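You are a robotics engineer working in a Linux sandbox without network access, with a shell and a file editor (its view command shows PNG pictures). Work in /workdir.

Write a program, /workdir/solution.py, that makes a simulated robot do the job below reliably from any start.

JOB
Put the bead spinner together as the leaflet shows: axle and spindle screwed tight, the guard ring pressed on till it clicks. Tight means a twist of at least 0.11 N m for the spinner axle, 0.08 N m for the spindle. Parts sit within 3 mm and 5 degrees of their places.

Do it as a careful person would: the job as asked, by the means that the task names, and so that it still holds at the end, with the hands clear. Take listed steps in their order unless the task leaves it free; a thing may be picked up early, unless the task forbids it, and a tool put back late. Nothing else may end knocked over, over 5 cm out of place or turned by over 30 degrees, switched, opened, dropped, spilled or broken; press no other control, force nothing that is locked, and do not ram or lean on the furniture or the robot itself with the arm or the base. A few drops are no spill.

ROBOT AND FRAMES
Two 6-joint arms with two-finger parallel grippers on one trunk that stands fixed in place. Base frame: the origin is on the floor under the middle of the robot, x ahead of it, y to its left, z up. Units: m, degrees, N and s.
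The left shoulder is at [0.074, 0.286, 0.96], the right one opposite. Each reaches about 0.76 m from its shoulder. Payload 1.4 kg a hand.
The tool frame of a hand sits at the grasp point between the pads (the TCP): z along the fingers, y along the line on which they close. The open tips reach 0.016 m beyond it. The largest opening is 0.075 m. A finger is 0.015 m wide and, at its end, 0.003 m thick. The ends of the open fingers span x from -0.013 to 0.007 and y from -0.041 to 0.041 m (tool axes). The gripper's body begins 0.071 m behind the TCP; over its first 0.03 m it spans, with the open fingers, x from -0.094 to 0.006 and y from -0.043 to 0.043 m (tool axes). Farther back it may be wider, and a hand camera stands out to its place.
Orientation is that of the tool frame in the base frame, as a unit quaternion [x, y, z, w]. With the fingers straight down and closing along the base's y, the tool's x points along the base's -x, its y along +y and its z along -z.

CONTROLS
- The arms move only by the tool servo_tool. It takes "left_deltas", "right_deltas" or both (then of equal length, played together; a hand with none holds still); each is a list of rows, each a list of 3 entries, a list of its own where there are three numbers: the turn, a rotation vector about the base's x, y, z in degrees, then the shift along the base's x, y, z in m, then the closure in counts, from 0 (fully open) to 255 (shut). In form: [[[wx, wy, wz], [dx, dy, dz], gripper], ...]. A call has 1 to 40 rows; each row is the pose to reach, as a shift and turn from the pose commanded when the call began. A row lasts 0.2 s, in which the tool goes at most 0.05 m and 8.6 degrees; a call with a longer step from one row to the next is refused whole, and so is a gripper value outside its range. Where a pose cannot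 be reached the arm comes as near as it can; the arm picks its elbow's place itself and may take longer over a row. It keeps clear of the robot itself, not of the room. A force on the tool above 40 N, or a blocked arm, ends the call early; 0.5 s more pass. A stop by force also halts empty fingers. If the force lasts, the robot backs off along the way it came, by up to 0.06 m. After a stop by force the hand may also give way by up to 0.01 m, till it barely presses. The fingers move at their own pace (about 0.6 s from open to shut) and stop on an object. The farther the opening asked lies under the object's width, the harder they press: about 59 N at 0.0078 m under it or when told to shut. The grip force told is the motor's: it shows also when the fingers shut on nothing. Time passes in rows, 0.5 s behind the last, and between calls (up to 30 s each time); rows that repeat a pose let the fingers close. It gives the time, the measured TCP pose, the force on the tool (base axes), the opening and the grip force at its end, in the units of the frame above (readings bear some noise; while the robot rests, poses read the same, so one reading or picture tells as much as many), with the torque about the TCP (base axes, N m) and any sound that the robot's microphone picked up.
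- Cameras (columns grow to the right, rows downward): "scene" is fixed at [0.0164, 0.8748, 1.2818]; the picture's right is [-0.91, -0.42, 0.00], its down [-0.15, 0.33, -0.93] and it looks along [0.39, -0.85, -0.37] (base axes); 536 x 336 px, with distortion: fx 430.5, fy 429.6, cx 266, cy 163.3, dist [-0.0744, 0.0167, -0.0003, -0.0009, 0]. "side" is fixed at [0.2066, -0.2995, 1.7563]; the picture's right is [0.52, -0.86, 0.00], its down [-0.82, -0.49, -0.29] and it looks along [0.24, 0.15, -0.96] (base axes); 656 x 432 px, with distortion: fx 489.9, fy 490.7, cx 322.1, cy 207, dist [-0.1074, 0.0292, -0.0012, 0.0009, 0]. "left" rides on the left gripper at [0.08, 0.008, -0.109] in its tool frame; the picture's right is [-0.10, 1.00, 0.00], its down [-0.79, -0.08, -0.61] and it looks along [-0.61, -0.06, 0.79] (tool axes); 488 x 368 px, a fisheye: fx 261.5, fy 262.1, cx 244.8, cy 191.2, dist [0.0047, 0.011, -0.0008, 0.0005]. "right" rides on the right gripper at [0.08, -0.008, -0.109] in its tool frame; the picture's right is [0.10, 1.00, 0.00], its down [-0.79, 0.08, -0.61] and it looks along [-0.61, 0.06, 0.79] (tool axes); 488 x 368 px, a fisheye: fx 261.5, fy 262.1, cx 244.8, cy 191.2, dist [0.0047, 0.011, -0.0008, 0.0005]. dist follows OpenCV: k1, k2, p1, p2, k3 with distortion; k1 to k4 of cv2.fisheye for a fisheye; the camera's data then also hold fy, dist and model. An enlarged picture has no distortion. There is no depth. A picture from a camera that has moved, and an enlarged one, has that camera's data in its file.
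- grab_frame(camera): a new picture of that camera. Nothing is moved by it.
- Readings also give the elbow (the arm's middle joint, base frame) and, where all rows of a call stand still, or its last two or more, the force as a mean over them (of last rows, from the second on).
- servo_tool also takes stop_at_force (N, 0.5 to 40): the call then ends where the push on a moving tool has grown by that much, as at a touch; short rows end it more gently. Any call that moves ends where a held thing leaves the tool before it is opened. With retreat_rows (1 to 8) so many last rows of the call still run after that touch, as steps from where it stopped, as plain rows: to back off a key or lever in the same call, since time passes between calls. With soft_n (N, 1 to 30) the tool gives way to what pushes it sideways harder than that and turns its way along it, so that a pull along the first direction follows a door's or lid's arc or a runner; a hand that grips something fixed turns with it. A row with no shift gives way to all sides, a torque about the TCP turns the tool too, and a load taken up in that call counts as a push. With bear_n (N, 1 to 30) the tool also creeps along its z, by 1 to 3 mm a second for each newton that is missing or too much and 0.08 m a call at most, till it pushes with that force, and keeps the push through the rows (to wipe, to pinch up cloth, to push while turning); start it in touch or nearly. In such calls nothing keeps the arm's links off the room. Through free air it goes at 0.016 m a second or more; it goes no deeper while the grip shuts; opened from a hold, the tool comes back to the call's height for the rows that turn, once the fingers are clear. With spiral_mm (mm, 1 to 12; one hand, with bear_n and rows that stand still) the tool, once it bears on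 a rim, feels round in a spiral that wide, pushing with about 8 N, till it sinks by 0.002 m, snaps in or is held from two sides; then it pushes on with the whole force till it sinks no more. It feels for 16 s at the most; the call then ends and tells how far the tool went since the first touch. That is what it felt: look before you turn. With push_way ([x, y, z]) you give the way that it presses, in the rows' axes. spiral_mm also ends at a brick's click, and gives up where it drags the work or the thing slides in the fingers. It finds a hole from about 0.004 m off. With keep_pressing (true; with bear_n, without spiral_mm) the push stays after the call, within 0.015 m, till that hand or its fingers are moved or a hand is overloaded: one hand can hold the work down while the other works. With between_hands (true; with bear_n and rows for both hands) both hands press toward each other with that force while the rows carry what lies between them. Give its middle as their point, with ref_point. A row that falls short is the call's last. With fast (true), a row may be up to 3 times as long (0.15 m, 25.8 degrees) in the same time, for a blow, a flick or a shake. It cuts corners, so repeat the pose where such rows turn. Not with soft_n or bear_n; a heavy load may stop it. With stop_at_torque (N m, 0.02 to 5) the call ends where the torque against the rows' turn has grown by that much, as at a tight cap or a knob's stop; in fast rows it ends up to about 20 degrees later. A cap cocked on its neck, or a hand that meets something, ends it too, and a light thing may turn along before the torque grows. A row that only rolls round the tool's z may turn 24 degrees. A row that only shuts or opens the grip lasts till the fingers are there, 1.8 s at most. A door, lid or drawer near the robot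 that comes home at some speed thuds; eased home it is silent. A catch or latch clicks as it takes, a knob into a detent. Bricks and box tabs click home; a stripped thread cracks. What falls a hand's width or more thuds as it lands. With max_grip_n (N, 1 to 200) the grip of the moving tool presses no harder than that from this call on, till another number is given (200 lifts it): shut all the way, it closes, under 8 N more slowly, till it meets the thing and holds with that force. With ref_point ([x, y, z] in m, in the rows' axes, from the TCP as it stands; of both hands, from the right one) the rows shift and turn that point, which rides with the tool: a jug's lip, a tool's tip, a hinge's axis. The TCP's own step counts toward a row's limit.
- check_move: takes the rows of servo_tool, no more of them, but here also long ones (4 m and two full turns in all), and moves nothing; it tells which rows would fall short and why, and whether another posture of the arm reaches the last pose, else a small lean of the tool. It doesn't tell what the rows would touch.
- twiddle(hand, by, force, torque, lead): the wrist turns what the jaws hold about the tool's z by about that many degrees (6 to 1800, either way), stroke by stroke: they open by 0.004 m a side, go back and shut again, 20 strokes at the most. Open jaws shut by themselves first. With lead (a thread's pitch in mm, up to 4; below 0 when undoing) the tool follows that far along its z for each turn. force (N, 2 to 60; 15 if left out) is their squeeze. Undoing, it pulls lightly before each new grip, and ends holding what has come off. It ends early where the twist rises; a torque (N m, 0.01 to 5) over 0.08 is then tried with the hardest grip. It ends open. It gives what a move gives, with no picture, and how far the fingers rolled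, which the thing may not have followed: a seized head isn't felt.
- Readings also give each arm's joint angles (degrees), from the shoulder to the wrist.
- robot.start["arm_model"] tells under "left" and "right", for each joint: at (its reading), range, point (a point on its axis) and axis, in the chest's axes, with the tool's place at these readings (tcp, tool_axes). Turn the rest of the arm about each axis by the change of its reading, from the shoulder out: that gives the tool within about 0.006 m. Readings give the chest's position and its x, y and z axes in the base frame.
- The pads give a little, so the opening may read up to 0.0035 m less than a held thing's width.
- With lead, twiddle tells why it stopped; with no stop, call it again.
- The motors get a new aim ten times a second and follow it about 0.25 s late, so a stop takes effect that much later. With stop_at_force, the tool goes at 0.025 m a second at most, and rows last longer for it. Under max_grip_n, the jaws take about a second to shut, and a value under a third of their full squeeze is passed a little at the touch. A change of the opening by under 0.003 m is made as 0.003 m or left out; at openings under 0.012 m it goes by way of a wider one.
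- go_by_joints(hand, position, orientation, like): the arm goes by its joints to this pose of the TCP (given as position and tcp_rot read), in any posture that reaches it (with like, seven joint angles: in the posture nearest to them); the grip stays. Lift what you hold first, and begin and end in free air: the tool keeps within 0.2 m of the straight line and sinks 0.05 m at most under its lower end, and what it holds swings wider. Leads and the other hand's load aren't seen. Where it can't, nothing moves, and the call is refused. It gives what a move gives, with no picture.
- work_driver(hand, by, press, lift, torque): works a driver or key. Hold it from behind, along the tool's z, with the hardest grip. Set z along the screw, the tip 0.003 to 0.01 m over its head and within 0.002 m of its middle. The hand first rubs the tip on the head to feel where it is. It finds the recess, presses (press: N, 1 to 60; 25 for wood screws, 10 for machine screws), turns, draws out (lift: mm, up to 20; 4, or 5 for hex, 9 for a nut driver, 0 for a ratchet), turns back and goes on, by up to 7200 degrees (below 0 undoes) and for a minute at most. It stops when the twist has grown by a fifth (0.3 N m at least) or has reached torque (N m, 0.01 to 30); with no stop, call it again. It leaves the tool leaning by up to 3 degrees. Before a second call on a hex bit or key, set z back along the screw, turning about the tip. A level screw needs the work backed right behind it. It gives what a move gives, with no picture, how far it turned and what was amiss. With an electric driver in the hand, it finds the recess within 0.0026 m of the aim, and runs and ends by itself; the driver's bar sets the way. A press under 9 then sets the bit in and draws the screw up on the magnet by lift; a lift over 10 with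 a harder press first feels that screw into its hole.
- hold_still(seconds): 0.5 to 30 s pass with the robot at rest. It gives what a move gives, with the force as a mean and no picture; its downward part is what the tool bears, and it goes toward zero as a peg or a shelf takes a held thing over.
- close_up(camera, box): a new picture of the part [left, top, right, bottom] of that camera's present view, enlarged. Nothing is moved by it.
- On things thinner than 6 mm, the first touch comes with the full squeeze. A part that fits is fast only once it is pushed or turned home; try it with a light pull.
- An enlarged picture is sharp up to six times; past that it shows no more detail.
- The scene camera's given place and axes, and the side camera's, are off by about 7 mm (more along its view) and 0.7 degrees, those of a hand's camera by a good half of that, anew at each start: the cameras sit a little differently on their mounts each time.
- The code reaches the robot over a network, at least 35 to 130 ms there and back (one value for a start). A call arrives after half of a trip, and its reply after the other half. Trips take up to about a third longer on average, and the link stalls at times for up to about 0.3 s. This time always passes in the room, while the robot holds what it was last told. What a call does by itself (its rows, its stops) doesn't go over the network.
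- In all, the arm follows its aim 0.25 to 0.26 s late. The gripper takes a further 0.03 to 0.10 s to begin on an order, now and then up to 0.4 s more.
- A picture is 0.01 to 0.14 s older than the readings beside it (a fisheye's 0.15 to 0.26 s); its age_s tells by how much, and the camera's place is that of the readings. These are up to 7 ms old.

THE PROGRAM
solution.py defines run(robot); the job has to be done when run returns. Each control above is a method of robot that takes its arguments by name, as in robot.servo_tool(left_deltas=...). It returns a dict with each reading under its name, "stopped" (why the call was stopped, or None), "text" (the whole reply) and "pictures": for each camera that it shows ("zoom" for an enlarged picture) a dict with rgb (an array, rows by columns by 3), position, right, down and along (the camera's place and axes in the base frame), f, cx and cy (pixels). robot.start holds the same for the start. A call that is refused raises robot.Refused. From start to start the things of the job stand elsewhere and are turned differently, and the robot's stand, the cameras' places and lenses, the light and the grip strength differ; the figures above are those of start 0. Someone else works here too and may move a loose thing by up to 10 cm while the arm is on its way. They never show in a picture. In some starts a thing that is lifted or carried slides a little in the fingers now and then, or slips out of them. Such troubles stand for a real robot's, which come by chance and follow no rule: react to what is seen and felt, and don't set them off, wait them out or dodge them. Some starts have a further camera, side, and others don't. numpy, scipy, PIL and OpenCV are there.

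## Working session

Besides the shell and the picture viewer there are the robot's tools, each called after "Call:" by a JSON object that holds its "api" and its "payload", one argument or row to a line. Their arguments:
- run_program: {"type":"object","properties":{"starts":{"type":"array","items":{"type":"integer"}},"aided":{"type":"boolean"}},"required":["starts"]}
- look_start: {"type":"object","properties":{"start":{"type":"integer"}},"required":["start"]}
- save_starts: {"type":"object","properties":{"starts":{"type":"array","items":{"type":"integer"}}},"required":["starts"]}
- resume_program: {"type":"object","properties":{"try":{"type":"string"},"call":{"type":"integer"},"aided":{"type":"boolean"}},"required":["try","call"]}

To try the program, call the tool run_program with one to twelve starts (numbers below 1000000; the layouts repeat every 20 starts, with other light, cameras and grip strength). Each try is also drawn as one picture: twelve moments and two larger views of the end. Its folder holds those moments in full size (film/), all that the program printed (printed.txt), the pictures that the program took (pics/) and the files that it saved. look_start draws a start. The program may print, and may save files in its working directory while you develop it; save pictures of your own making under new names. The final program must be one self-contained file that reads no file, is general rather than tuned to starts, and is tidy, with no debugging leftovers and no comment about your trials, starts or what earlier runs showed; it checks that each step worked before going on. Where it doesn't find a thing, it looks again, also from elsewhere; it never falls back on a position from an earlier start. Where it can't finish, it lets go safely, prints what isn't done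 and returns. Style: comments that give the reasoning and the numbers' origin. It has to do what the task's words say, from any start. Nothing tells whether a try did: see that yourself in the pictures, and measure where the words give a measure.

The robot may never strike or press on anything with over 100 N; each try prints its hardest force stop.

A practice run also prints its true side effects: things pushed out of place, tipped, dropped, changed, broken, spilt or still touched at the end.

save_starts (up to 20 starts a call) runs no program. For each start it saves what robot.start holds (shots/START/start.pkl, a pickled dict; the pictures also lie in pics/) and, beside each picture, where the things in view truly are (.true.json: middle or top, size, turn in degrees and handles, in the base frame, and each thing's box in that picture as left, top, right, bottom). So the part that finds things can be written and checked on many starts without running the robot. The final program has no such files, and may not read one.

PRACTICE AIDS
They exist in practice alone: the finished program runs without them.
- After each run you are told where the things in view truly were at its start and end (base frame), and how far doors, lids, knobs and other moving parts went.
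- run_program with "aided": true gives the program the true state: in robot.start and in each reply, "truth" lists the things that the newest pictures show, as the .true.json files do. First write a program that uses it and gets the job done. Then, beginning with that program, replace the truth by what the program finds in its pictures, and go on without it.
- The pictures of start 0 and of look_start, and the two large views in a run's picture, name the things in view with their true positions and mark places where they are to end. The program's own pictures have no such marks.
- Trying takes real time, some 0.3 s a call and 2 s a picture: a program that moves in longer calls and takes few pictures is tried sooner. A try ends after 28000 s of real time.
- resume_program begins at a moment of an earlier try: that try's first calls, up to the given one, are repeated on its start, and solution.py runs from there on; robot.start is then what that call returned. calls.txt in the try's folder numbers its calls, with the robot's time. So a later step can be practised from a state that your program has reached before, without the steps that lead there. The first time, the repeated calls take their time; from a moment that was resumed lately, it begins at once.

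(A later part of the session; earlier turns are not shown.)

```bash
cd /workdir && cat src/e_finding.py src/f_bench.py
```

```text
# ---------------------------------------------------------------- finding things on the table

def plan_grid(cell):
    """The part of the table's plane that the arms can work on."""
    return np.stack(np.meshgrid(np.arange(0.15, 0.78, cell), np.arange(-0.6, 0.46, cell), TABLE,
                                indexing="ij"), -1)[:, :, 0]


CELL = 2 * MM
PLAN = plan_grid(CELL)


def resting(shape, tilt=0, level=0):
    """A shape over the origin, tipped toward +x, that rests so many mm above the table."""
    r = rot(Y, tilt)
    low = (shape.surface(CELL)[0] @ r[2]).min()
    return pose((TABLE + level * MM - low) * Z - r @ shape.middle * [1, 1, 0], r)


def squared(shape, place):
    """A turned part's pose without the roll about its own axis, which no picture shows: a
    standing one is set upright, and a lying one gets its x downward."""
    if isinstance(shape, Block):
        return pose(place[:3, 3], rot(Z, bearing_of(place[:3, 0])))
    axis = place[:3, 2]
    r = np.eye(3) if axis[2] > 0.9 else rot(Z, bearing_of(axis)) @ rot(Y, angle(axis, Z))
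    return pose(carry(place, shape.middle) - r @ shape.middle, r)


def at_rest(shape, rest, place):
    """A resting pose, moved to lie under this pose and turned to its heading."""
    heading = bearing_of(place[:3, 2]) if rest[2, 2] < 0.9 else 0
    return pose(carry(place, shape.middle) * [1, 1, 0], rot(Z, heading)) @ rest


def settled(shape, rests, place):
    """The nearest pose in which a turned part can really rest."""
    ends = np.array([[0, 0, 0], shape.height * Z])
    return min((at_rest(shape, rest, place) for rest in rests),
               key=lambda rest: np.abs(carry(rest, ends) - carry(place, ends)).sum())


def stencils(shape, rest):
    """For each colour of a resting shape, a filter that answers to that colour where the shape
    has it from above, and to its lack around the shape; and the mean height of what shows."""
    p, colours = shape.surface(CELL / 2)
    p = carry(rest, p)
    order, half = np.argsort(p[:, 2]), int(shape.size / 2 / CELL) + 6
    top = np.full((2 * half + 1,) * 2, -1)
    top[tuple(np.round(p[order, :2] / CELL).astype(int).T + half)] = order
    away = distance_transform_edt(top < 0)
    around = (away > 1.5) & (away < 4.5)
    masks = {colour: (top >= 0) & (colours[top] == colour) for colour in set(colours)}
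    return ({colour: np.float32(mask / mask.sum() - 0.8 * around / around.sum())
             for colour, mask in masks.items() if mask.sum() > 15}, p[top[top >= 0], 2].mean())


def sightings(view, shape, rest, others, count=3):
    """The likeliest places of a shape that rests so, by its colours, as (score, pose)."""
    filters, level = stencils(shape, rest)
    uv, mask = view.pixels(PLAN + (level - TABLE) * Z), view.without(others)
    maps = {colour: sample(np.float32(likeness(view.features, colour) * mask), uv, cv2.BORDER_CONSTANT)
            for colour in filters}
    headings = [0] if isinstance(shape, Lathe) and rest[2, 2] > 0.9 else range(0, 360, 12)
    scores = []
    for heading in headings:
        scores.append(0)
        for colour, kernel in filters.items():
            spin = cv2.getRotationMatrix2D((len(kernel) // 2,) * 2, heading, 1)
            scores[-1] += cv2.filter2D(maps[colour], -1, cv2.warpAffine(kernel, spin, kernel.shape))
    best, found = np.max(scores, axis=0) / len(filters), []
    for _ in range(count):
        i, j = np.unravel_index(best.argmax(), best.shape)
        if best[i, j] < 0.12:
            break
        heading = headings[np.argmax([score[i, j] for score in scores])]
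        found.append((best[i, j], pose(PLAN[i, j] * [1, 1, 0], rot(Z, heading)) @ rest))
        best[np.linalg.norm(PLAN - PLAN[i, j], axis=2) < 0.6 * shape.size] = 0
    return found


def rest_spread(shape, place, shift, rise):
    """How far off a resting part may be: mostly along the table, and in its heading."""
    upright = isinstance(shape, Lathe) and place[2, 2] > 0.9
    return spread([shift, shift, rise], [1, 1, 0.01 if upright else min(8, 2 * shift / MM)])


def search(views, shape, rests, others=(), rise=2 * MM):
    """The best fit of a shape in any of the views, with its merit; None if nothing is like it."""
    seen = [(score, place, view) for view in views for rest in rests
            for score, place in sightings(view, shape, rest, others)]
    fits = []
    for score, place, view in sorted(seen, key=lambda s: -s[0])[:8]:
        fit = Fit(view, shape, place, rest_spread(shape, place, 4 * MM + rise, rise))
        fit.merit = (fit.support + score) / 2 * ramp(fit.count, 8, 24)
        fits.append(fit)
    return max(fits, key=lambda fit: fit.merit, default=None)


def hook_turn(view, place):
    """How far the needle's hook is turned from the x axis of its handle's pose, and how clear that is.

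    The polished wire has no colour of its own, so it is told as a thin line that differs from
    both its sides. The turn wins that accounts for the greatest length of such line."""
    image, pixel = np.log(view.rgb + 12), view.pixel_size(carry(place, HOOK[0])) / MM
    shifts = np.stack(np.meshgrid(*[np.arange(-3, 3.1, 0.2)] * 2), -1).reshape(-1, 2) / pixel
    doubt = 0.2 * ((shifts * pixel) ** 2).sum(1)

    def worth(points, weight):
        uv = view.pixels(points)
        along = np.gradient(uv, axis=0)
        across = unit(along)[:, None, ::-1] * [1, -1] * 1.1 / pixel
        mid, *sides = (sample(image, uv[:, None] + shifts + k * across) for k in (0, -1, 1))
        a, b = (mid - side for side in sides)
        ridge = np.sqrt(np.maximum((a * b).sum(2), 0))
        length = np.linalg.norm(along, axis=1) * pixel * weight * view.shows(points)
        return length @ (ridge / np.hypot(ridge, 0.2) - 0.3)

    stem = carry(place, STEM)
    stem_worth, near_stem = worth(stem[-20:], 1) - doubt, cKDTree(view.pixels(stem))
    turns, scores = np.arange(0, 360, 1.5), []
    for turn in turns:
        hook = carry(place @ pose(r=rot(Z, turn)), HOOK)
        apart = ramp(near_stem.query(view.pixels(hook))[0] * pixel, 0.6, 1.4)
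        scores.append((worth(hook, apart) + stem_worth).max() - stem_worth.max())
    near = np.exp((np.array(scores) - max(scores)) / 0.3) * (abs(wrap(turns - turns[np.argmax(scores)])) < 12)
    return bearing_of([near @ np.cos(np.radians(turns)), near @ np.sin(np.radians(turns))]), max(scores)


def clutter(views, known):
    """Points on whatever else stands on the table, and the table's front and left edges.

    Space is free where some view sees the green top through it. What is never seen free counts
    as 85 mm high, like the tallest parts of the other kit, and rises toward the middle of a wide
    patch as a leaning leaflet does."""
    cell, heights = 6 * MM, np.arange(0, 0.09, 0.01)
    grid = plan_grid(cell)
    free = np.zeros((len(heights), *grid.shape[:2]), bool)
    for view in views:
        green = (likeness(view.features, "table") > 0.3) & (view.rgb[..., 1] > 25)
        clear = cv2.erode(np.float32(green | (view.without(known) == 0)), np.ones((4, 4)))
        near = np.linalg.norm(grid - view.camera[:3, 3], axis=2) < 0.56
        for layer, height in zip(free, heights):
            layer |= near & (sample(clear, view.pixels(grid + height * Z), cv2.BORDER_CONSTANT) > 0.5)
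    top = grid[cv2.morphologyEx(np.uint8(free[0]), cv2.MORPH_OPEN, np.ones((5, 5))) > 0]
    front, left = np.percentile(top[:, 0], 1), np.percentile(top[:, 1], 99.5)
    tall = np.maximum(0.085, 1.3 * cell * distance_transform_edt(~free[0]))
    height = np.where(free.any(0), heights[free.argmax(0)], tall)
    height *= (grid[..., 0] > front + 0.02) & (grid[..., 1] < left - 0.02)
    height = cv2.dilate(height, np.ones((3, 3)))       # views that disagree eat into a thing
    lowest_beside = cv2.erode(height, np.ones((3, 3)))
    points = [grid[(z <= height) & (z > lowest_beside - cell) & (height > 0)] + z * Z
              for z in np.arange(cell, 0.27, cell)]
    return np.vstack(points), front, left


# ---------------------------------------------------------------- the kit, and ways to hold it

def grip(point, lean, pad):
    """A part's pose in the tool frame when that point of the pads lies on this point of the part
    (both in mm) and the fingers lean so far from the part's axis."""
    return inv(pose(np.array(point) * MM, leaning(0, lean)) @ pose(-np.array(pad) * MM))


class Part:
    """A part of the kit, with its seat in the foot's frame, the ways (tilt, level) in which it may
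    rest, its width in the grips in which it can be put in, and its slot in the rack; all in mm."""

    def __init__(self, name, shape, seat, rests, width, grips, waist=None, slot=None):
        self.name, self.shape, self.seat = name, shape, np.array(seat) * MM
        self.rests = [resting(shape, *rest) for rest in rests]
        self.width, self.grips = width * MM, grips
        self.opening = min(self.width + 18 * MM, 0.052)
        self.waist = waist             # height and width at which to take it when it lies
        self.slot = slot and np.array(slot) * MM
        self.bulk, self.standoff = shape.surface(4 * MM)[0], 0.055
        self.place = None              # its pose while it is loose and in no hand, if that is known
        self.mounted, self.proud, self.fast = False, 0.0, False
        self.base = None               # the part to measure its place from, if not the foot


def kit():
    """The parts in the leaflet's order. Levels: 15 on the rack, 20.5 on the foot."""
    def bearing(name, seat, slot):
        # On the bare table only the very ends of the fingers can take it.
        return Part(name, BEARING, (-23, 0, seat), [(0, 0), (0, 15), (0, 25)], 22,
                    [grip((0, 0, 3.5), lean, (1, 0, 11)) for lean in (0, 10, 20, 30, 40)]
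                    + [grip((0, 0, 5), lean, (2, 0, 14)) for lean in (0, 15, 30)], slot=(slot, 0, 25))

    # Axle and spindle lie on the table, so they are taken across and end up in level fingers.
    # The axle only just balances on its collar; once moved, it tips onto its shaft.
    axle = Part("axle", AXLE, (-23, 0, 11.5), [(105, 0), (90, 0), (90, 20.5)], 7,
                [grip((0, 0, 40), lean, (0, 0, 9)) for lean in (64, 67, 70)]
                + [grip((0, 0, 38), lean, (0, 0, 12)) for lean in (52, 58, 64)], (14.4, 26))
    sleeve = Part("sleeve", SLEEVE, (-23, 0, 40.5), [(0, 0), (0, 25), (90, 0), (90, 20.5)], 14,
                  [grip((0, 0, 10), lean, (1, 0, 11)) for lean in (0, 10, 20, 30, 40)]
                  + [grip((0, 0, 8), 68, (0, 0, 12))], (8, 14), (-48, 0, 25))
    bowl = Part("bowl", BOWL, (-23, 0, 34), [(0, 0)], 34,
                [grip((0, 0, 40), lean, (0, 0, 8)) for lean in (5, 15, 25, 35, 45)])
    ring = Part("guard ring", RING, (-23, 0, 62), [(0, 0)], 3.6,
                [grip((0, side * 37.7, 15.5), lean, (3.5, 0, 17.5))
                 for side in (1, -1) for lean in (5, 15, 25, 35, 45)])
    spindle = Part("spindle", SPINDLE, (-23, 0, 82), [(97, 0), (97, 20.5)], 12.8,
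                   [grip((0, 0, 50), lean, (0, 0, 11.5)) for lean in (70, 73, 76)], (36, 13.6))
    spindle.base = ring
    needle = Part("needle", NEEDLE, (63, 0, 4), [(90, 0), (90, 20.5), (0, 4)], 12,
                  [grip((0, 0, 38), lean, (0, 0, 11)) for lean in (15, 30, 45, 55)]
                  + [grip((0, 0, 38), 57, (-2, 0, 13.5))], (25, 12), (81, 0, 4))
    # The fingers must pass the hook, whichever way it points.
    needle.bulk = np.vstack([needle.bulk, STEM] + [HOOK[::4] @ rot(Z, a) for a in range(0, 360, 20)])
    needle.opening, needle.standoff = 0.056, 0.085
    return (axle, bearing("first bearing", 33.5, -90), sleeve, bearing("second bearing", 56.5, -6), bowl,
            ring, spindle, needle)


# ---------------------------------------------------------------- choosing poses

@functools.cache
def gripper(opening):
    """Points on the fingers, the gripper's body, the wrist and the camera, in the tool frame."""
    plate = np.array([(x, y, z) for z in np.linspace(FINGER_Z[0], TIP, 17)
                      for sweep_x in [np.interp(z, FINGER_Z, FINGER_SWEEP)]
                      for x in np.linspace(sweep_x, FINGER_EDGE, int((FINGER_EDGE - sweep_x) / 0.006) + 2)
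                      for y in (0, np.interp(z, FINGER_Z, FINGER_BACK))]) + opening / 2 * Y
    solids = [((-0.094, -0.045, -0.14), (0.006, 0.045, -0.066)),
              ((-0.08, -0.035, -0.2), (-0.01, 0.035, -0.14)),
              ((0.006, -0.022, -0.124), (0.094, 0.022, -0.094))]
    return np.vstack([plate, plate * [1, -1, 1]] + [box(*np.array(s), 0.012) for s in solids])


class Space:
    """What is in the way, as a cloud of points, and how hard the hand is to push down there."""

    # The front of the robot's own platform, with the margin that the robot keeps from it.
    PLATFORM = box(np.array([0.16, -0.44, 0.72]), np.array([0.175, 0.44, 0.84]), 8 * MM)
    FAR = 0.03

    def __init__(self, clouds, push):
        self.tree, self.push = cKDTree(np.vstack([self.PLATFORM, *clouds])), push

    def distance(self, points):
        return min(self.FAR, self.tree.query(points, distance_upper_bound=self.FAR)[0].min())

    def clearance(self, tool, opening):
        """How far the hand stays from things and from the table, which the tips may come near."""
        points = gripper(round(opening, 3))
        placed = carry(tool, points)
        over_table = (placed[:, 2] - TABLE + 3 * MM * (points[:, 2] > 0.008)).min()
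        return over_table if over_table < 4 * MM else min(over_table, self.distance(placed))

    def cost(self, side, tool, opening, rise=0.0):
        """What speaks against a pose and the way up from it: joints near their limits, things near
        the hand, and a soft arm. Points are about 4 mm apart, so anything nearer may be touching."""
        room = joint_room(side, tool)
        if room > 2 and rise:
            room = min(room, joint_room(side, raised(tool, rise)) + 3)
        gap = self.clearance(tool, opening) if room > 2 else 0
        if gap < 4 * MM:
            return np.inf
        # An aim more than about 0.125 m ahead of the tool counts as a blocked arm.
        q = joints_for(side, tool)
        ahead = np.linalg.norm((chain(side, q + lead(side, q, -self.push * Z, PAD))[0] - tool)[:3, 3])
        return np.exp((2 - room) / 10) + 1.5 * np.exp((4 * MM - gap) / (5 * MM)) + (ahead / 0.075) ** 3

    def ways(self, side, place, held, opening, rise=0.0, turns=range(-180, 180, 10)):
        """(cost, tool pose) for a part at a place in one grip, all round the part's axis."""
        tools = [place @ pose(r=rot(Z, turn)) @ inv(held) for turn in turns]
        return [(self.cost(side, tool, opening, rise), tool) for tool in tools]

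    def longest_stroke(self, sides, place, grips, opening, most, rise=0.055, apart_from=None):
        """The best clockwise stroke about a standing part: (cost, side, first tool pose, degrees).
        Another hand's pose may be given; the arms then need 65 degrees between their headings."""
        strokes = []
        for side, held in itertools.product(sides, grips):
            costs, tools = zip(*self.ways(side, pose(place[:3, 3]), held, opening, rise))
            if apart_from is not None:
                costs = [cost if ARM_SIGN[side] * (bearing_of(tool[:3, 2]) - bearing_of(apart_from[:3, 2])) > 65
                         else np.inf for cost, tool in zip(costs, tools)]
            for first, steps in itertools.product(range(len(costs)), range(3, most // 10 + 1)):
                if steps <= first:
                    strokes.append((max(costs[first - steps:first + 1]) + 1.2 * most / (10 * steps),
                                    side, tools[first], 10 * steps))
        return cheapest(strokes, "no arm has room to turn it" if apart_from is None else None)


def cheapest(options, lack=None):
    """The option whose first entry, its cost, is least; Trouble or None if none is possible."""
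    best = min(options, key=lambda option: option[0], default=[np.inf])
    if np.isfinite(best[0]):
        return best
    if lack:
        raise Trouble(lack)


def lookouts(side, point, turn, distance):
    """Tool poses from which a point shows in the half of the picture that the fingers leave free,
    the steepest first."""
    axes = [leaning(bearing_of(point - ARM_BASE[side]) + turn, lean) for lean in range(0, 60, 5)]
    tools = [pose(point - r @ ([0.08, 0, -0.109] + distance * rot(Y, -19) @ Z), r) for r in axes]
    return [tool for tool in tools if joint_room(side, tool) > 5 and tool[0, 3] > 0.2]


PARKED = {"left": pose([0.22, 0.42, 0.98], leaning(30, 0)),
          "right": pose([0.22, -0.42, 0.98], leaning(-30, 0))}
OTHER = {"left": "right", "right": "left"}
ACROSS = range(-30, 40, 10)       # how far the fingers may be tipped across a lying part
```

```bash
cd /workdir && cat src/g_handling.py
```

```text
# ---------------------------------------------------------------- taking and bringing things

class Bench:
    """The two hands, what they know of the things before them, and how they handle them."""

    def __init__(self, robot):
        self.calibration = Calibration()
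        self.hands = {side: Hand(robot, side, self.calibration) for side in ARM_BASE}
        self.parts = kit()
        self.rack, self.surveys = None, 0
        self.clutter, self.front, self.left = np.zeros((0, 3)), 0.0, 0.0

    # -- what is where

    @property
    def foot(self):
        return self.calibration.foot

    def seat(self, part):
        return self.foot @ pose(part.seat)

    def place(self, part):
        return raised(self.seat(part), part.proud) if part.mounted else part.place

    def fixtures(self):
        foot = [(FOOT, self.foot)] if self.surveys else []
        if self.rack is None:
            return foot
        return foot + [(RACK, self.rack)] + [(PEG, self.rack @ pose(x * X)) for x in PEGS]

    def placed(self, but):
        return [part for part in self.parts if part is not but and self.place(part) is not None]

    def things(self, but=None):
        """(shape, pose) of all that is known to stand or lie about."""
        return self.fixtures() + [(part.shape, self.place(part)) for part in self.placed(but)]

    def space(self, but=None, more=(), push=0):
        return Space([self.clutter, *more]
                     + [carry(place, shape.surface(4 * MM)[0]) for shape, place in self.fixtures()]
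                     + [carry(self.place(part), part.bulk) for part in self.placed(but)], push)

    def covers(self, hand, shapes, near, but=None):
        """What may hide these shapes at a point from a hand's camera."""
        things = self.things(but) + ([(hand.part.shape, hand.tool @ hand.held)] if hand.part else [])
        return [(shape, place) for shape, place in things if shape not in shapes
                and np.linalg.norm(carry(place, shape.middle) - near) < shape.size / 2 + 0.09]

    # -- getting about

    def travel(self, hand, target):
        """Take the lowest way on which the hand, and the part in it, stay clear of everything."""
        side, start, other = hand.side, hand.meant, self.hands[OTHER[hand.side]]
        space = self.space(more=[carry(other.tool, gripper(round(other.opening, 3)))])

        def gap(tool):
            bulk = carry(tool @ hand.held, hand.part.bulk) if hand.part else tool[None, :3, 3]
            return min(space.clearance(tool, hand.opening), space.distance(bulk), bulk[:, 2].min() - TABLE)

        ends = [joints_for(side, start), joints_for(side, target)]
        if ends[1] is None:
            raise Trouble(f"the {side} arm cannot reach there")
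        enough, ways = min(0.02, 0.8 * gap(start), 0.8 * gap(target)), []
        for lift in (None, 0, 0.03, 0.06, 0.1, 0.15, 0.21):
            over = [overhead(side, t, max(start[2, 3], target[2, 3]) + lift)
                    for t in (start, target) if lift is not None]
            path = sweep(side, [ends[0], *over, ends[1]])
            ways.append((-min(gap(t) for a, b in zip([start] + path, path)
                              for t in straight(a, b, 0.02, 5)), path))
            if -ways[-1][0] >= enough:
                break
        hand.follow(cheapest(ways)[1])

    def park(self, hand):
        if np.linalg.norm((hand.meant - PARKED[hand.side])[:3, 3]) > 0.04:
            self.travel(hand, PARKED[hand.side])

    def use(self, side):
        """That hand, with the other one out of its way."""
        self.park(self.hands[OTHER[side]])
        return self.hands[side]

    # -- looking

    def sight(self, hand):
        """Fit the foot in the whole view, which tells where the hand really is."""
        view, calibration = hand.picture(), self.calibration
        if not hand.part:
            hand.find_mount(view.lens)
            view.mount = hand.mount

        def fit_foot():
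            return Fit(view, FOOT, self.foot, calibration.foot_spread(hand),
                       self.covers(hand, [FOOT], self.foot[:3, 3]))

        fit = fit_foot() if self.surveys else None
        if fit is None or fit.support < 0.5:
            found = search([view], FOOT, [resting(FOOT)], rise=8 * MM)
            if found and found.merit > 0.55:
                calibration.foot_is_near(found.pose)
                self.surveys = max(1, self.surveys)
                fit = fit_foot()
        seen = fit is not None and fit.support > 0.5 and fit.count > 25
        if seen:
            calibration.observe(hand, fit)
        return view, seen

    def look(self, hand, shape, place, doubt, but=None, detail=None):
        """Fit a shape in an enlarged picture of where it should be, or of one point of it."""
        middle = carry(place, shape.middle) if detail is None else detail
        size = 0.65 * shape.size if detail is None else 0.05
        view = hand.picture(middle, size + 2 * np.sqrt(doubt.diagonal()[:3].max()))
        own = [member for member, _ in shape.members] if isinstance(shape, Stack) else [shape]
        return Fit(view, shape, place, doubt, self.covers(hand, own, middle, but))

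    def hand_over(self, point):
        """Bring a hand's camera over a point, as steeply as there is room for, and give that hand."""
        space = self.space()
        _, side, tool = cheapest([(space.cost(side, tool, WIDEST) + angle(tool[:3, 2], -Z) / 30, side, tool)
                                  for side in self.hands for turn in (-30, 0, 30)
                                  for tool in lookouts(side, point, turn, 0.22)], "no camera gets near enough")
        self.travel(self.use(side), tool)
        return self.hands[side]

    def inspect(self, hand, part):
        """See from close by just how a loose part rests; one that lies may have tipped."""
        shape, lies = part.shape, part.place[2, 2] < 0.9
        view = hand.picture(carry(part.place, shape.middle), shape.size)
        places = [at_rest(shape, rest, part.place) for rest in part.rests if (rest[2, 2] < 0.9) == lies]
        fit = max((Fit(view, shape, place, rest_spread(shape, place, 7 * MM, 2 * MM)) for place in places),
                  key=lambda fit: fit.support)
        if fit.support < 0.35:
            self.lose(part)
        part.place = settled(shape, part.rests, fit.pose)

    def survey(self):
        """Look over the table with both hands, from other places each time, and find everything."""
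        for x, y, heading in ((0.34, 0.06, -20), (0.34, -0.08, -35), (0.36, 0.2, 0), (0.42, 0.04, -30)):
            if not self.surveys:
                self.travel(self.use("left"), pose([x, y, 1.02], leaning(heading, 8)))
                self.sight(self.hands["left"])
        if not self.surveys:
            raise Trouble("the foot is not to be seen")
        views, change = [], (0, -20, 15)[(self.surveys - 1) % 3]
        self.surveys += 1
        for side, hand in self.hands.items():
            outward = -ARM_SIGN[side]
            for back, aside, turn in ((0.02, 0, -25), (0.06, 0.07, 35), (0.06, 0.18, 0)):
                point = self.foot[:3, 3] + [-back, outward * aside, 0]
                for tool in lookouts(side, point, outward * (turn + change), 0.33)[:1]:
                    self.travel(self.use(side), tool)
                    views.append((self.sight(hand)[0], self.foot))
        # Each view stands right against the foot as that was reckoned at the time.
        for view, foot_then in views:
            if np.linalg.norm(difference(foot_then, self.foot)[:3]) < 0.02:
                view.tool = self.foot @ inv(foot_then) @ view.tool
        self.find_all([view for view, _ in views])

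    def find_all(self, views):
        """Find the rack and the loose parts, the big ones first: what is found is not taken twice."""
        loose = [part for part in self.parts if not part.mounted]
        self.rack = None
        for part in loose:
            part.place = None
        fit = search(views, RACK, [resting(RACK)], self.things())
        if fit and fit.merit > 0.5:
            self.rack = squared(RACK, fit.pose)
            if self.rack[0, 0] < 0:                    # the needle's end is the far one
                self.rack = self.rack @ pose(r=rot(Z, 180))
        for part in sorted(loose, key=lambda part: (part.slot is not None, part.seat[2])):
            fit = self.find_in_rack(views, part) or search(views, part.shape, part.rests, [
                (shape, place) for shape, place in self.things() if isinstance(shape, Lathe)])
            if fit and fit.merit > 0.35:
                part.place = settled(part.shape, part.rests, fit.pose)
        self.clutter, self.front, self.left = clutter(views, self.things())

    def find_in_rack(self, views, part):
        if self.rack is not None and part.slot is not None:
            place = pose(carry(self.rack, part.slot))
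            fits = [Fit(view, part.shape, place, rest_spread(part.shape, place, 3 * MM, 1.5 * MM),
                        [(RACK, self.rack)]) for view in views]
            for fit in fits:
                fit.merit = fit.support * ramp(fit.count, 6, 14)
            best = sorted(fits, key=lambda fit: fit.merit)[-2:]
            return best[1] if best[0].merit > 0.3 else None

    # -- taking

    def approach(self, side, part, tool, opening, alone=True):
        """Come down to a pose at a part, looking at it on the way. Gives the hand and the part's pose."""
        hand, place = self.use(side) if alone else self.hands[side], self.place(part)
        relative = inv(place) @ tool
        hand.open(opening)
        self.travel(hand, raised(tool, part.standoff))
        for height, doubt in ((part.standoff, 7 * MM), (0.02, 3 * MM)):
            hand.settle(raised(place @ relative, height), 2 * MM)
            fit = self.look(hand, part.shape, place, rest_spread(part.shape, place, doubt, doubt / 2.5), part)
            if fit.support < 0.25 or fit.surprise > 5:
                self.lose(part)
            middle = carry(fit.pose, part.shape.middle)
            place = (shifted(place, middle - carry(place, part.shape.middle)) if place[2, 2] > 0.9
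                     else squared(part.shape, fit.pose))
        hand.settle(place @ relative, 1.2 * MM, 6 * MM)
        return hand, place

    @staticmethod
    def lose(part):
        part.place, part.mounted = None, part.mounted and part.fast
        raise Trouble(f"the {part.name} is not where it should be")

    def take(self, part, side, tool, held, width, opening):
        hand, _ = self.approach(side, part, tool, opening)
        hand.shut(30)
        part.place, part.mounted = None, False
        if not hand.holds(width):
            raise Trouble(f"the fingers missed the {part.name}")
        hand.part, hand.held, hand.held_support = part, held, None
        hand.go(raised(hand.tool, 0.035), 6 * MM)
        return hand

    def check_grip(self, hand):
        """See how the part sits in the fingers now. It may have slid, or swung between the pads."""
        def fit_near(place, slide, sway):
            return self.look(hand, hand.part.shape, place, spread(
                [slide, 0.7 * MM, slide], [1.5, sway, 1.5], hand.tool[:3, :3], place[:3, 3] - carry(hand.tool, PAD)))

        if not hand.is_holding:
            raise Trouble(f"the {hand.part.name} has slipped out of the fingers")
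        fit = fit_near(hand.tool @ hand.held, *((1 * MM, 1.2) if hand.held_support else (2 * MM, 4)))
        if fit.support < 0.75 * (hand.held_support or 0.85) or fit.surprise > 3:
            anew = fit_near(fit_near(hand.tool @ hand.held, 6 * MM, 20).pose, 2 * MM, 3)
            fit = anew if anew.support > fit.support else fit
        if fit.support < 0.35:
            raise Trouble(f"the {hand.part.name} is not as it should be in the fingers")
        hand.held, hand.held_support = inv(fit.view.tool) @ fit.pose, fit.support

    def let_go(self, hand, opening, height):
        hand.open(opening)
        hand.part = None
        hand.go(raised(hand.tool, height), 0.012)

    def ways_to_fetch(self, part):
        """A function that gives the cheapest (cost, side, tool pose, grip) in which to take the part
        from a place so that it can be put in, or None."""
        space, seat = self.space(part), raised(self.seat(part), 5 * MM)
        ends = [(cheapest(space.ways(side, seat, held, part.opening, 0.08)), side, held)
                for side in self.hands for held in part.grips]

        def way(place):
            turns = range(-180, 180, 10) if place[2, 2] > 0.9 else ACROSS
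            return cheapest([(cost + end[0], side, tool, held) for end, side, held in ends if end
                             for cost, tool in space.ways(side, place, held, part.opening, part.standoff, turns)])

        return way

    def lay_ready(self, part, way):
        """See to it that there is a way to fetch a loose part, by laying it anew if need be."""
        if part.place[2, 2] < 0.9:
            self.inspect(self.hand_over(carry(part.place, part.shape.middle)), part)
        for _ in range(3):
            if way(part.place):
                return
            self.lay_anew(part, lambda place: (way(place) or [np.inf])[0])
        raise Trouble(f"no arm can take the {part.name} as it has to be put in")

    def fetch(self, part):
        way = self.ways_to_fetch(part)
        self.lay_ready(part, way)
        return self.take(part, *way(part.place)[1:], part.width, part.opening)

    # -- laying down

    def free_places(self, part, near):
        """Ways for a part to rest on the table, well clear of all else and of the edges."""
        spots = plan_grid(0.02).reshape(-1, 3)
        room = self.space(part).tree.query(spots + 0.01 * Z)[0] - part.shape.size / 2
        free = ((room > 8 * MM) & (spots[:, 0] > max(0.25, self.front + 0.04))
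                & (spots[:, 0] < min(0.48, self.foot[0, 3] + 0.04)) & (spots[:, 1] < self.left - 0.05))
        merit = 6 * np.minimum(room, 0.03) - np.linalg.norm((spots - near)[:, :2], axis=1)
        chosen = []
        for spot in spots[free][np.argsort(-merit[free])]:
            if len(chosen) < 5 and all(np.linalg.norm(spot - other) > 0.05 for other in chosen):
                chosen.append(spot)
        return [pose(spot * [1, 1, 0], rot(Z, heading)) @ part.rests[0]
                for spot in chosen for heading in range(0, 360, 15)]

    def lay_anew(self, part, later):
        """Take a lying part by its waist and lay it where the cost of what comes later is least."""
        if part.waist is None or part.place[2, 2] > 0.9:
            raise Trouble(f"no arm has room at the {part.name}")
        space, (height, width) = self.space(part), part.waist
        opening = (width + 14) * MM
        grips = [pose(r=rot(Z, roll)) @ grip((0, 0, height), lean, (0, 0, 12))
                 for lean in range(50, 140, 10) for roll in (0, 180)]
        takes = [(*way, side, held) for side in self.hands for held in grips
                 for way in [cheapest(space.ways(side, part.place, held, opening, part.standoff, ACROSS))] if way]
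        options = []
        for place in self.free_places(part, part.place[:3, 3]):
            after = later(place) + 2 * np.linalg.norm((place - part.place)[:3, 3])
            options += [(cost + space.cost(side, place @ inv(held), opening, 0.04) + 2 * after, side, tool, held, place)
                        for cost, tool, side, held in takes if np.isfinite(after)]
        _, side, tool, held, place = cheapest(options, f"no arm has room at the {part.name}")
        self.lay_down(self.take(part, side, tool, held, width * MM, opening), place)

    def lay_down(self, hand, place):
        part = hand.part
        self.travel(hand, raised(place @ inv(hand.held), 0.035))
        tool = place @ inv(hand.held)
        hand.settle(raised(tool, 8 * MM), 2 * MM)
        hand.lower(raised(tool, -2 * MM), 1, PAD)
        self.let_go(hand, min(hand.opening + 20 * MM, WIDEST), part.standoff)
        part.place = place
        self.inspect(hand, part)

    def put_aside(self, hand):
        """Lay what the hand holds on a free place of the table."""
        space = self.space()
        self.lay_down(hand, cheapest(
            [(space.cost(hand.side, place @ inv(hand.held), hand.opening + 20 * MM, hand.part.standoff), place)
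             for place in self.free_places(hand.part, hand.tool[:3, 3])], "no place to lay it down")[1])

    # -- putting in

    def put_in(self, hand, turn, mark, mouth, sink, heights):
        """Bring the held part over its seat, turned so, and lower it till it has gone in.

        The mark is what the camera steers by, as (shape, pose on the foot). The part's lower end
        goes in at the mouth, so far above the seat, and has gone in if it sinks so far from there.
        The looks are taken from these heights above the mouth."""
        part, (shape, on_foot) = hand.part, mark
        entry = inv(on_foot) @ pose(part.seat + mouth * Z)

        def over(height, aside=0):
            return pose(carry(place, entry[:3, 3]) + height * Z + aside, turn) @ inv(hand.held)

        place = self.foot @ on_foot
        self.travel(hand, over(heights[0]))
        doubt = 1.3 * MM if self.sight(hand)[1] else 2.5 * MM
        if np.linalg.norm((self.foot @ on_foot - place)[:3, 3]) > 0.02:
            raise Trouble("the foot has been moved")
        place, seen = self.foot @ on_foot, False
        ahead = unit((hand.tool[:3, 2] - hand.tool[:3, 0]) * [1, 1, 0])
        # A picture tells the distance worst, so misses are tried nearer and farther first.
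        for along, across in ((0, 0), (1.4, 0), (-1.4, 0), (2.8, 0), (-2.8, 0), (0.7, 1.2), (-0.7, -1.2),
                              (0.7, -1.2), (-0.7, 1.2)):
            for height in heights:
                self.check_grip(hand)
                hand.settle(over(height))
                fit = self.look(hand, shape, place, spread([doubt, doubt, 1 * MM], 0.5),
                                detail=carry(place, entry[:3, 3]) if shape is FOOT else None)
                if fit.support > 0.3 and fit.surprise < 4:
                    place, seen, doubt = fit.pose, True, 1 * MM
            if not seen:
                raise Trouble(f"the place for the {part.name} is not to be seen")
            heights, aside = heights[-1:], (along * ahead + across * np.cross(Z, ahead)) * MM
            hand.settle(over(2.5 * MM, aside), 0.6 * MM, 0.01)
            hand.lower(over(-sink, aside), 1.5, hand.held[:3, 3])
            if (hand.tool @ hand.held - place @ entry)[2, 3] < -0.6 * sink:
                return over
            hand.queue([hand.meant])
            hand.go(over(5 * MM, aside), 3 * MM)
        raise Trouble(f"the {part.name} does not go in")

    def confirm(self, hand, part, proud):
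        """See that a part which was let go sits so far above its seat."""
        part.mounted, part.proud = True, proud
        limit = 4.5 * MM if self.sight(hand)[1] else 9 * MM
        place = self.place(part)
        if part.base:
            # The bowl rocks on its bearings, and with it all that it carries.
            base = self.place(part.base)
            fit = self.look(hand, part.base.shape, base, spread(limit, [2, 2, 0.01]), part.base)
            if fit.support > 0.5:
                place, limit = fit.pose @ inv(base) @ place, 4.5 * MM
        fit = self.look(hand, part.shape, place, spread(limit / 2, [0.8, 0.8, 0.01]), part)
        if fit.support < 0.25:
            self.lose(part)
        if np.linalg.norm(carry(fit.pose, part.bulk) - carry(place, part.bulk), axis=1).max() > limit:
            if part.fast:
                part.proud = max(0.0, proud + (fit.pose - place)[2, 3])
            else:
                part.mounted, part.place = False, squared(part.shape, fit.pose)
            raise Trouble(f"the {part.name} does not sit as it should")
```

```bash
cd /workdir && cat src/h_job.py
```

```text
# ---------------------------------------------------------------- the job

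class Job(Bench):
    """The leaflet's steps. Each can be called again after a trouble, and goes on from where it is."""

    def __init__(self, robot):
        super().__init__(robot)
        self.robot = robot
        self.axle, *self.stack, self.bowl, self.ring, self.spindle, self.needle = self.parts

    def holder_of(self, part):
        """The hand that has the part; it is looked for and fetched if need be."""
        for hand in self.hands.values():
            if hand.part is part:
                return hand
        self.locate(part)
        return self.fetch(part)

    def locate(self, part):
        for _ in range(2):
            if self.place(part) is None:
                self.survey()
        if self.place(part) is None:
            raise Trouble(f"the {part.name} is not to be seen")

    def mount(self, part, mark, mouth, sink, heights, release, proud, turn=None):
        """Put a part in (lengths in mm, as put_in has them), lower it till it is so far above its
        seat, let go, and see that it rests so proud of the seat."""
        hand = self.holder_of(part)
        if turn is None:
            self.check_grip(hand)
            ways = self.space().ways(hand.side, raised(self.seat(part), max(release, 5) * MM), hand.held,
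                                     part.opening, (mouth + heights[0] - release) * MM)
            turn = (cheapest(ways, f"the hand has no room to put the {part.name} in")[1] @ hand.held)[:3, :3]
        over = self.put_in(hand, turn, mark, mouth * MM, sink * MM, np.array(heights) * MM)
        if mouth - sink > release:
            hand.lower(over((release - mouth) * MM), 1.5, hand.held[:3, 3])
        self.let_go(hand, part.opening, part.standoff)
        self.confirm(hand, part, proud * MM)

    def on_axle(self):
        """What stands on the foot's insert so far, as a mark to steer by."""
        members = [part for part in (self.axle, *self.stack) if part.mounted]
        return Stack([(part.shape, part.seat[2] - self.axle.seat[2]) for part in members]), pose(self.axle.seat)

    def run_down(self, part, height, degrees, squeeze, push):
        """Turn a part down its thread stroke by stroke, holding it at this height (mm)."""
        grips = [grip((0, 0, height), lean, (0, 0, 9)) for lean in (10, 20, 30, 40, 50)]
        _, side, tool, stroke = self.space(part, push=push).longest_stroke(
            self.hands, self.place(part), grips, 0.028, 130)
        hand, place = self.approach(side, part, tool, 0.028)
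        start, part.fast = hand.meant, True
        for _ in range(int(np.ceil(degrees / stroke))):
            way = arc(start, place[:3, 3], -stroke)
            hand.queue_grip(0)
            hand.queue(way, -push * Z, PAD)
            hand.queue(way[-1:])
            hand.queue_grip(part.width + 0.012)
            hand.queue(arc(way[-1], place[:3, 3], stroke))
        hand.play(max_grip_n=squeeze)
        self.let_go(hand, 0.028, part.standoff)
        self.confirm(hand, part, 0.0)

    def tighten(self, hand, centre, stroke, step, push, twist, extra, gives=lambda: False):
        """Turn in small steps till the wrist feels this twist, then some steps more. What the
        joints' friction adds to the reading is first found with open fingers."""
        start, opening = hand.meant, hand.opening
        for _ in range(int(600 / stroke)):
            hand.follow(arc(start, centre, -4))
            idle, left = hand.twist(4), None
            hand.shut(60)
            if not hand.is_holding:
                raise Trouble("the fingers missed what is to be tightened")
            for count in range(int((stroke - 4) / step)):
                hand.press(arc(hand.meant, centre, -step), push, PAD)
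                if left is None and (hand.twist(1) - idle > twist - 0.03 and hand.twist(4) - idle > twist
                                     or count % 3 == 2 and gives()):
                    left = extra + 1
                left = left and left - 1
                if left == 0:
                    return
            hand.open(opening)
            hand.follow(arc(hand.meant, centre, wrap(bearing_of(start[:3, 1]) - bearing_of(hand.meant[:3, 1]))))
            hand.go(start)
        raise Trouble("it does not get tight")

    def screw_in_axle(self):
        axle = self.axle
        if not axle.mounted:
            self.mount(axle, (FOOT, pose()), 9, 3.8, (30, 8), 5.2, 5.2)
        if axle.proud:
            # The thread is 4.1 turns long. A light grip slips on the shaft when the collar has landed.
            self.run_down(axle, 37, 1620, 25, 6)
        # The collar gives the leverage, and 11 N on it hold the foot on the table up to 0.3 N m.
        grips = [grip((-2, 0, 12.5), lean, CORNER / MM) for lean in (10, 20, 30, 40)]
        _, side, tool, stroke = self.space(axle, push=11).longest_stroke(
            self.hands, raised(self.seat(axle), 5 * MM), grips, 0.045, 70)
        hand, place = self.approach(side, axle, raised(tool, -5 * MM), 0.045)
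        heading = self.foot[:3, 0]

        def foot_turns():
            self.calibration.foot_may_have_moved(1 * MM, 3)
            return self.sight(hand)[1] and angle(self.foot[:3, 0], heading) > 4

        self.tighten(hand, place[:3, 3], stroke, 5, 11, 0.2, 1, foot_turns)
        self.let_go(hand, 0.045, axle.standoff)
        self.calibration.foot_may_have_moved(2 * MM, 2)
        self.confirm(hand, axle, 0.0)

    def slide_on(self, part):
        # It is let go a little above its seat, where the fingertips still clear the collar.
        mouth = (self.axle.seat[2] + AXLE.height - part.seat[2]) / MM
        self.mount(part, self.on_axle(), mouth, 5.5, (30, 8), 4, 0)

    def lay_spindle_ready(self):
        """Bowl and ring may leave no room to turn the spindle round, so that is done before."""
        self.locate(self.spindle)
        self.bowl.mounted = self.ring.mounted = True
        way = self.ways_to_fetch(self.spindle)
        self.bowl.mounted = self.ring.mounted = False
        if not way(self.spindle.place):
            self.lay_ready(self.spindle, way)

    def set_bowl(self):
        # The bowl hides the axle from close by. Its bore meets the upper bearing 30 mm above its seat.
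        self.mount(self.bowl, self.on_axle(), 33, 10, (62,), 0, 0)

    def press_ring_on(self):
        ring = self.ring
        if not ring.mounted:
            self.mount(ring, (BOWL, pose(self.bowl.seat)), 6.6, 5.6, (45, 12), 1, 1)
        # Both fingertips press on the flange, as near to the middle as the collar lets them.
        grips = [grip((22, 0, 11 + 6), lean, CORNER / MM) for lean in range(0, 40, 5)]
        space = self.space(ring, push=16)
        _, side, tool = cheapest([(cost, side, tool) for side in self.hands for held in grips for cost, tool
                                  in space.ways(side, self.place(ring), held, WIDEST, ring.standoff)],
                                 "no arm has room over the guard ring")
        hand, _ = self.approach(side, ring, tool, WIDEST)
        touch = raised(hand.meant, -6 * MM)
        hand.lower(touch, 2, CORNER)
        try:
            for force in range(4, 33, 2):
                hand.press([touch], force, CORNER)
                if "snap" in hand.reply["text"]:
                    break
        finally:
            ring.fast = "snap" in hand.reply["text"]
        hand.queue([touch])
        hand.go(raised(touch, ring.standoff))
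        if not ring.fast:
            raise Trouble("the guard ring did not click")
        self.confirm(hand, ring, 0.0)

    def screw_on_spindle(self):
        spindle, ring = self.spindle, self.ring
        if not spindle.mounted:
            self.mount(spindle, (RING, pose(ring.seat)), 11, 4.5, (40, 10), 6.5, 6)
        if spindle.proud:
            # The thread is 6 turns long. Pressed down, the bowl's bearings drag more than it does.
            self.run_down(spindle, 51, 2500, 40, 9)
        # To tighten it, one hand pinches the ring's collar while the other turns.
        pinches = [grip((4, across * 37.5, 16.5 + 4), lean, CORNER / MM) for across in (1, -1) for lean in (45, 55)]
        grips = [grip((0, 0, 52), lean, (0, 0, 8)) for lean in (50, 62)]
        space, plans = self.space(ring), []
        for side, held in itertools.product(self.hands, pinches):
            for cost, tool in space.ways(side, self.place(ring), held, 0.018, ring.standoff, range(-180, 180, 15)):
                if cost < 3 and 25 < ARM_SIGN[side] * bearing_of(tool[:3, 2]) < 100:
                    beside = self.space(spindle, [carry(tool, gripper(0.018))])
                    turn = beside.longest_stroke([OTHER[side]], self.place(spindle), grips, 0.04, 60,
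                                                 spindle.standoff, apart_from=tool)
                    plans += [(cost + turn[0], side, tool, *turn[2:])] if turn else []
        _, side, pinch, tool, stroke = cheapest(plans, "the hands have no room to tighten the spindle")
        holder, _ = self.approach(side, ring, raised(pinch, -4 * MM), 0.018)
        hand, place = self.approach(OTHER[side], spindle, tool, 0.04, alone=False)
        holder.shut(30)
        if not holder.is_holding:
            raise Trouble("the fingers missed the guard ring")
        # Past 0.16 N m the bowl slips in the ring, so some steps more do the thread no harm.
        self.tighten(hand, place[:3, 3], stroke, 4, 2, 0.11, 3)
        holder.open(0.018)
        self.let_go(hand, 0.04, spindle.standoff)
        self.confirm(hand, spindle, 0.0)
        self.park(hand)
        holder.go(raised(holder.tool, ring.standoff))

    def see_hook(self):
        """How far the needle's hook is turned from the x axis of its place, seen from well above."""
        needle = self.needle
        hand = self.hand_over(carry(self.place(needle), STEM[-1]))
        if needle.mounted:
            self.sight(hand)
        place = self.place(needle)
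        fit = self.look(hand, NEEDLE, place, rest_spread(NEEDLE, place, 6 * MM, 2 * MM) + spread(0, [1.5, 1.5, 0]),
                        needle, carry(place, STEM[15]))
        turn, clearness = hook_turn(fit.view, fit.pose)
        if fit.support < 0.35 or clearness < 2:
            self.lose(needle)
        if not needle.mounted:
            needle.place = place = settled(NEEDLE, needle.rests, fit.pose)
        return bearing_of(place[:3, :3].T @ fit.pose[:3, :3] @ rot(Z, turn) @ X)

    def next_needle_move(self, hook):
        """The first of the moves that end with the needle in the foot and its hook along the foot's y.

        The hook must stay between the fingers or ahead of them, so one grip can't always turn it
        far enough. Gives side, grip, the grip's turn about the needle, whether it goes to the foot,
        and the turn at which it ends. Turns are counted in tens of degrees."""
        needle, space = self.needle, self.space(self.needle)
        places = {True: self.seat(needle)} | ({} if needle.mounted else {False: needle.place})
        moves = []
        for side, held in itertools.product(self.hands, needle.grips):
            clear = [not in_gripper(carry(held @ pose(r=rot(Z, hook + 10 * k)), HOOK), needle.width, 1.5 * MM).any()
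                     for k in range(36)]
            poses = [(cost, in_foot, k) for in_foot, place in places.items() for k, (cost, _) in enumerate(
                space.ways(side, place, held, needle.opening, needle.standoff, range(0, 360, 10))) if cost < 3]
            moves += [(a[0] + b[0] + 1, clear, *a[1:], side, held, *b[1:]) for a in poses for b in poses
                      if b[1] > a[1] or b[1] == a[1] and places[a[1]][2, 2] > 0.9]

        @functools.cache
        def best(in_foot, turned_by, most):
            options = []
            for cost, clear, here, first, side, held, there, last in moves:
                if here == in_foot and clear[(turned_by - first) % 36]:
                    after = (turned_by + last - first) % 36
                    if there and abs(wrap(hook + 10 * after - 90)) <= 5:
                        options.append((cost, side, held, first, there, last + wrap(90 - hook) / 10 - wrap(10 * after) / 10))
                    elif most > 1:
                        options.append((cost + (best(there, after, most - 1) or [np.inf])[0], side, held, first, there, last))
            return cheapest(options)

        return cheapest([best(needle.mounted, 0, 3) or [np.inf]], "no arm can turn the needle as it has to stand")[1:]

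    def stand_needle(self):
        needle = self.needle
        for _ in range(8):
            self.locate(needle)
            hook = self.see_hook()
            if needle.mounted and abs(wrap(hook - 90)) < 2:
                needle.fast = True
                return
            side, held, first, to_foot, last = self.next_needle_move(hook)
            tool = self.place(needle) @ pose(r=rot(Z, 10 * first)) @ inv(held)
            if to_foot and not needle.mounted:
                self.take(needle, side, tool, held, needle.width, needle.opening)
                self.mount(needle, (FOOT, pose()), 16.5, 7, (30, 8), 0, 0, self.foot[:3, :3] @ rot(Z, 10 * last))
            else:
                hand, place = self.approach(side, needle, tool, needle.opening)
                hand.shut(20)
                hand.follow(arc(hand.meant, place[:3, 3], wrap(10 * (last - first))))
                self.let_go(hand, needle.opening, needle.standoff)
        raise Trouble("the needle's hook does not stay as the leaflet shows it")

    def recover(self, keep):
        """Get the hands out into free air. A part that is still held is kept, or laid on the table."""
        for hand in self.hands.values():
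            hand.rows = []
            if hand.part and not hand.is_holding or not hand.part and hand.closure == 255:
                hand.open(min(hand.opening + 0.015, WIDEST))
                hand.part = None
            if hand.tool[2, 3] < 0.9:
                hand.queue([hand.tool])
                hand.follow(sweep(hand.side, [hand.joints, overhead(hand.side, hand.tool, hand.tool[2, 3] + 0.05)]))
            if hand.part and not keep:
                self.put_aside(hand)

    def steps(self):
        first, sleeve, second = self.stack
        return [("find the parts", self.survey), ("screw the axle in", self.screw_in_axle),
                ("slide the first bearing on", lambda: self.slide_on(first)),
                ("slide the sleeve on", lambda: self.slide_on(sleeve)),
                ("slide the second bearing on", lambda: self.slide_on(second)),
                ("lay the spindle ready", self.lay_spindle_ready),
                ("set the bowl on", self.set_bowl), ("press the guard ring on", self.press_ring_on),
                ("screw the spindle on", self.screw_on_spindle), ("stand the needle in the foot", self.stand_needle)]

    def attempt(self, action, *arguments):
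        """Whether an action ran without trouble."""
        try:
            action(*arguments)
            return True
        except (Trouble, self.robot.Refused) as trouble:
            print("Trouble:", trouble)
            return False

    def do(self, step):
        for count in range(6):
            if self.attempt(step):
                return True
            self.attempt(self.recover, count % 2 == 0)
        return False


def run(robot):
    job = Job(robot)
    left = job.steps()
    while left and job.do(left[0][1]):
        left.pop(0)
    for hand in job.hands.values():
        job.attempt(job.park, hand)
    print("Not done: " + "; ".join(name for name, _ in left) if left else "The bead spinner is put together.")
```

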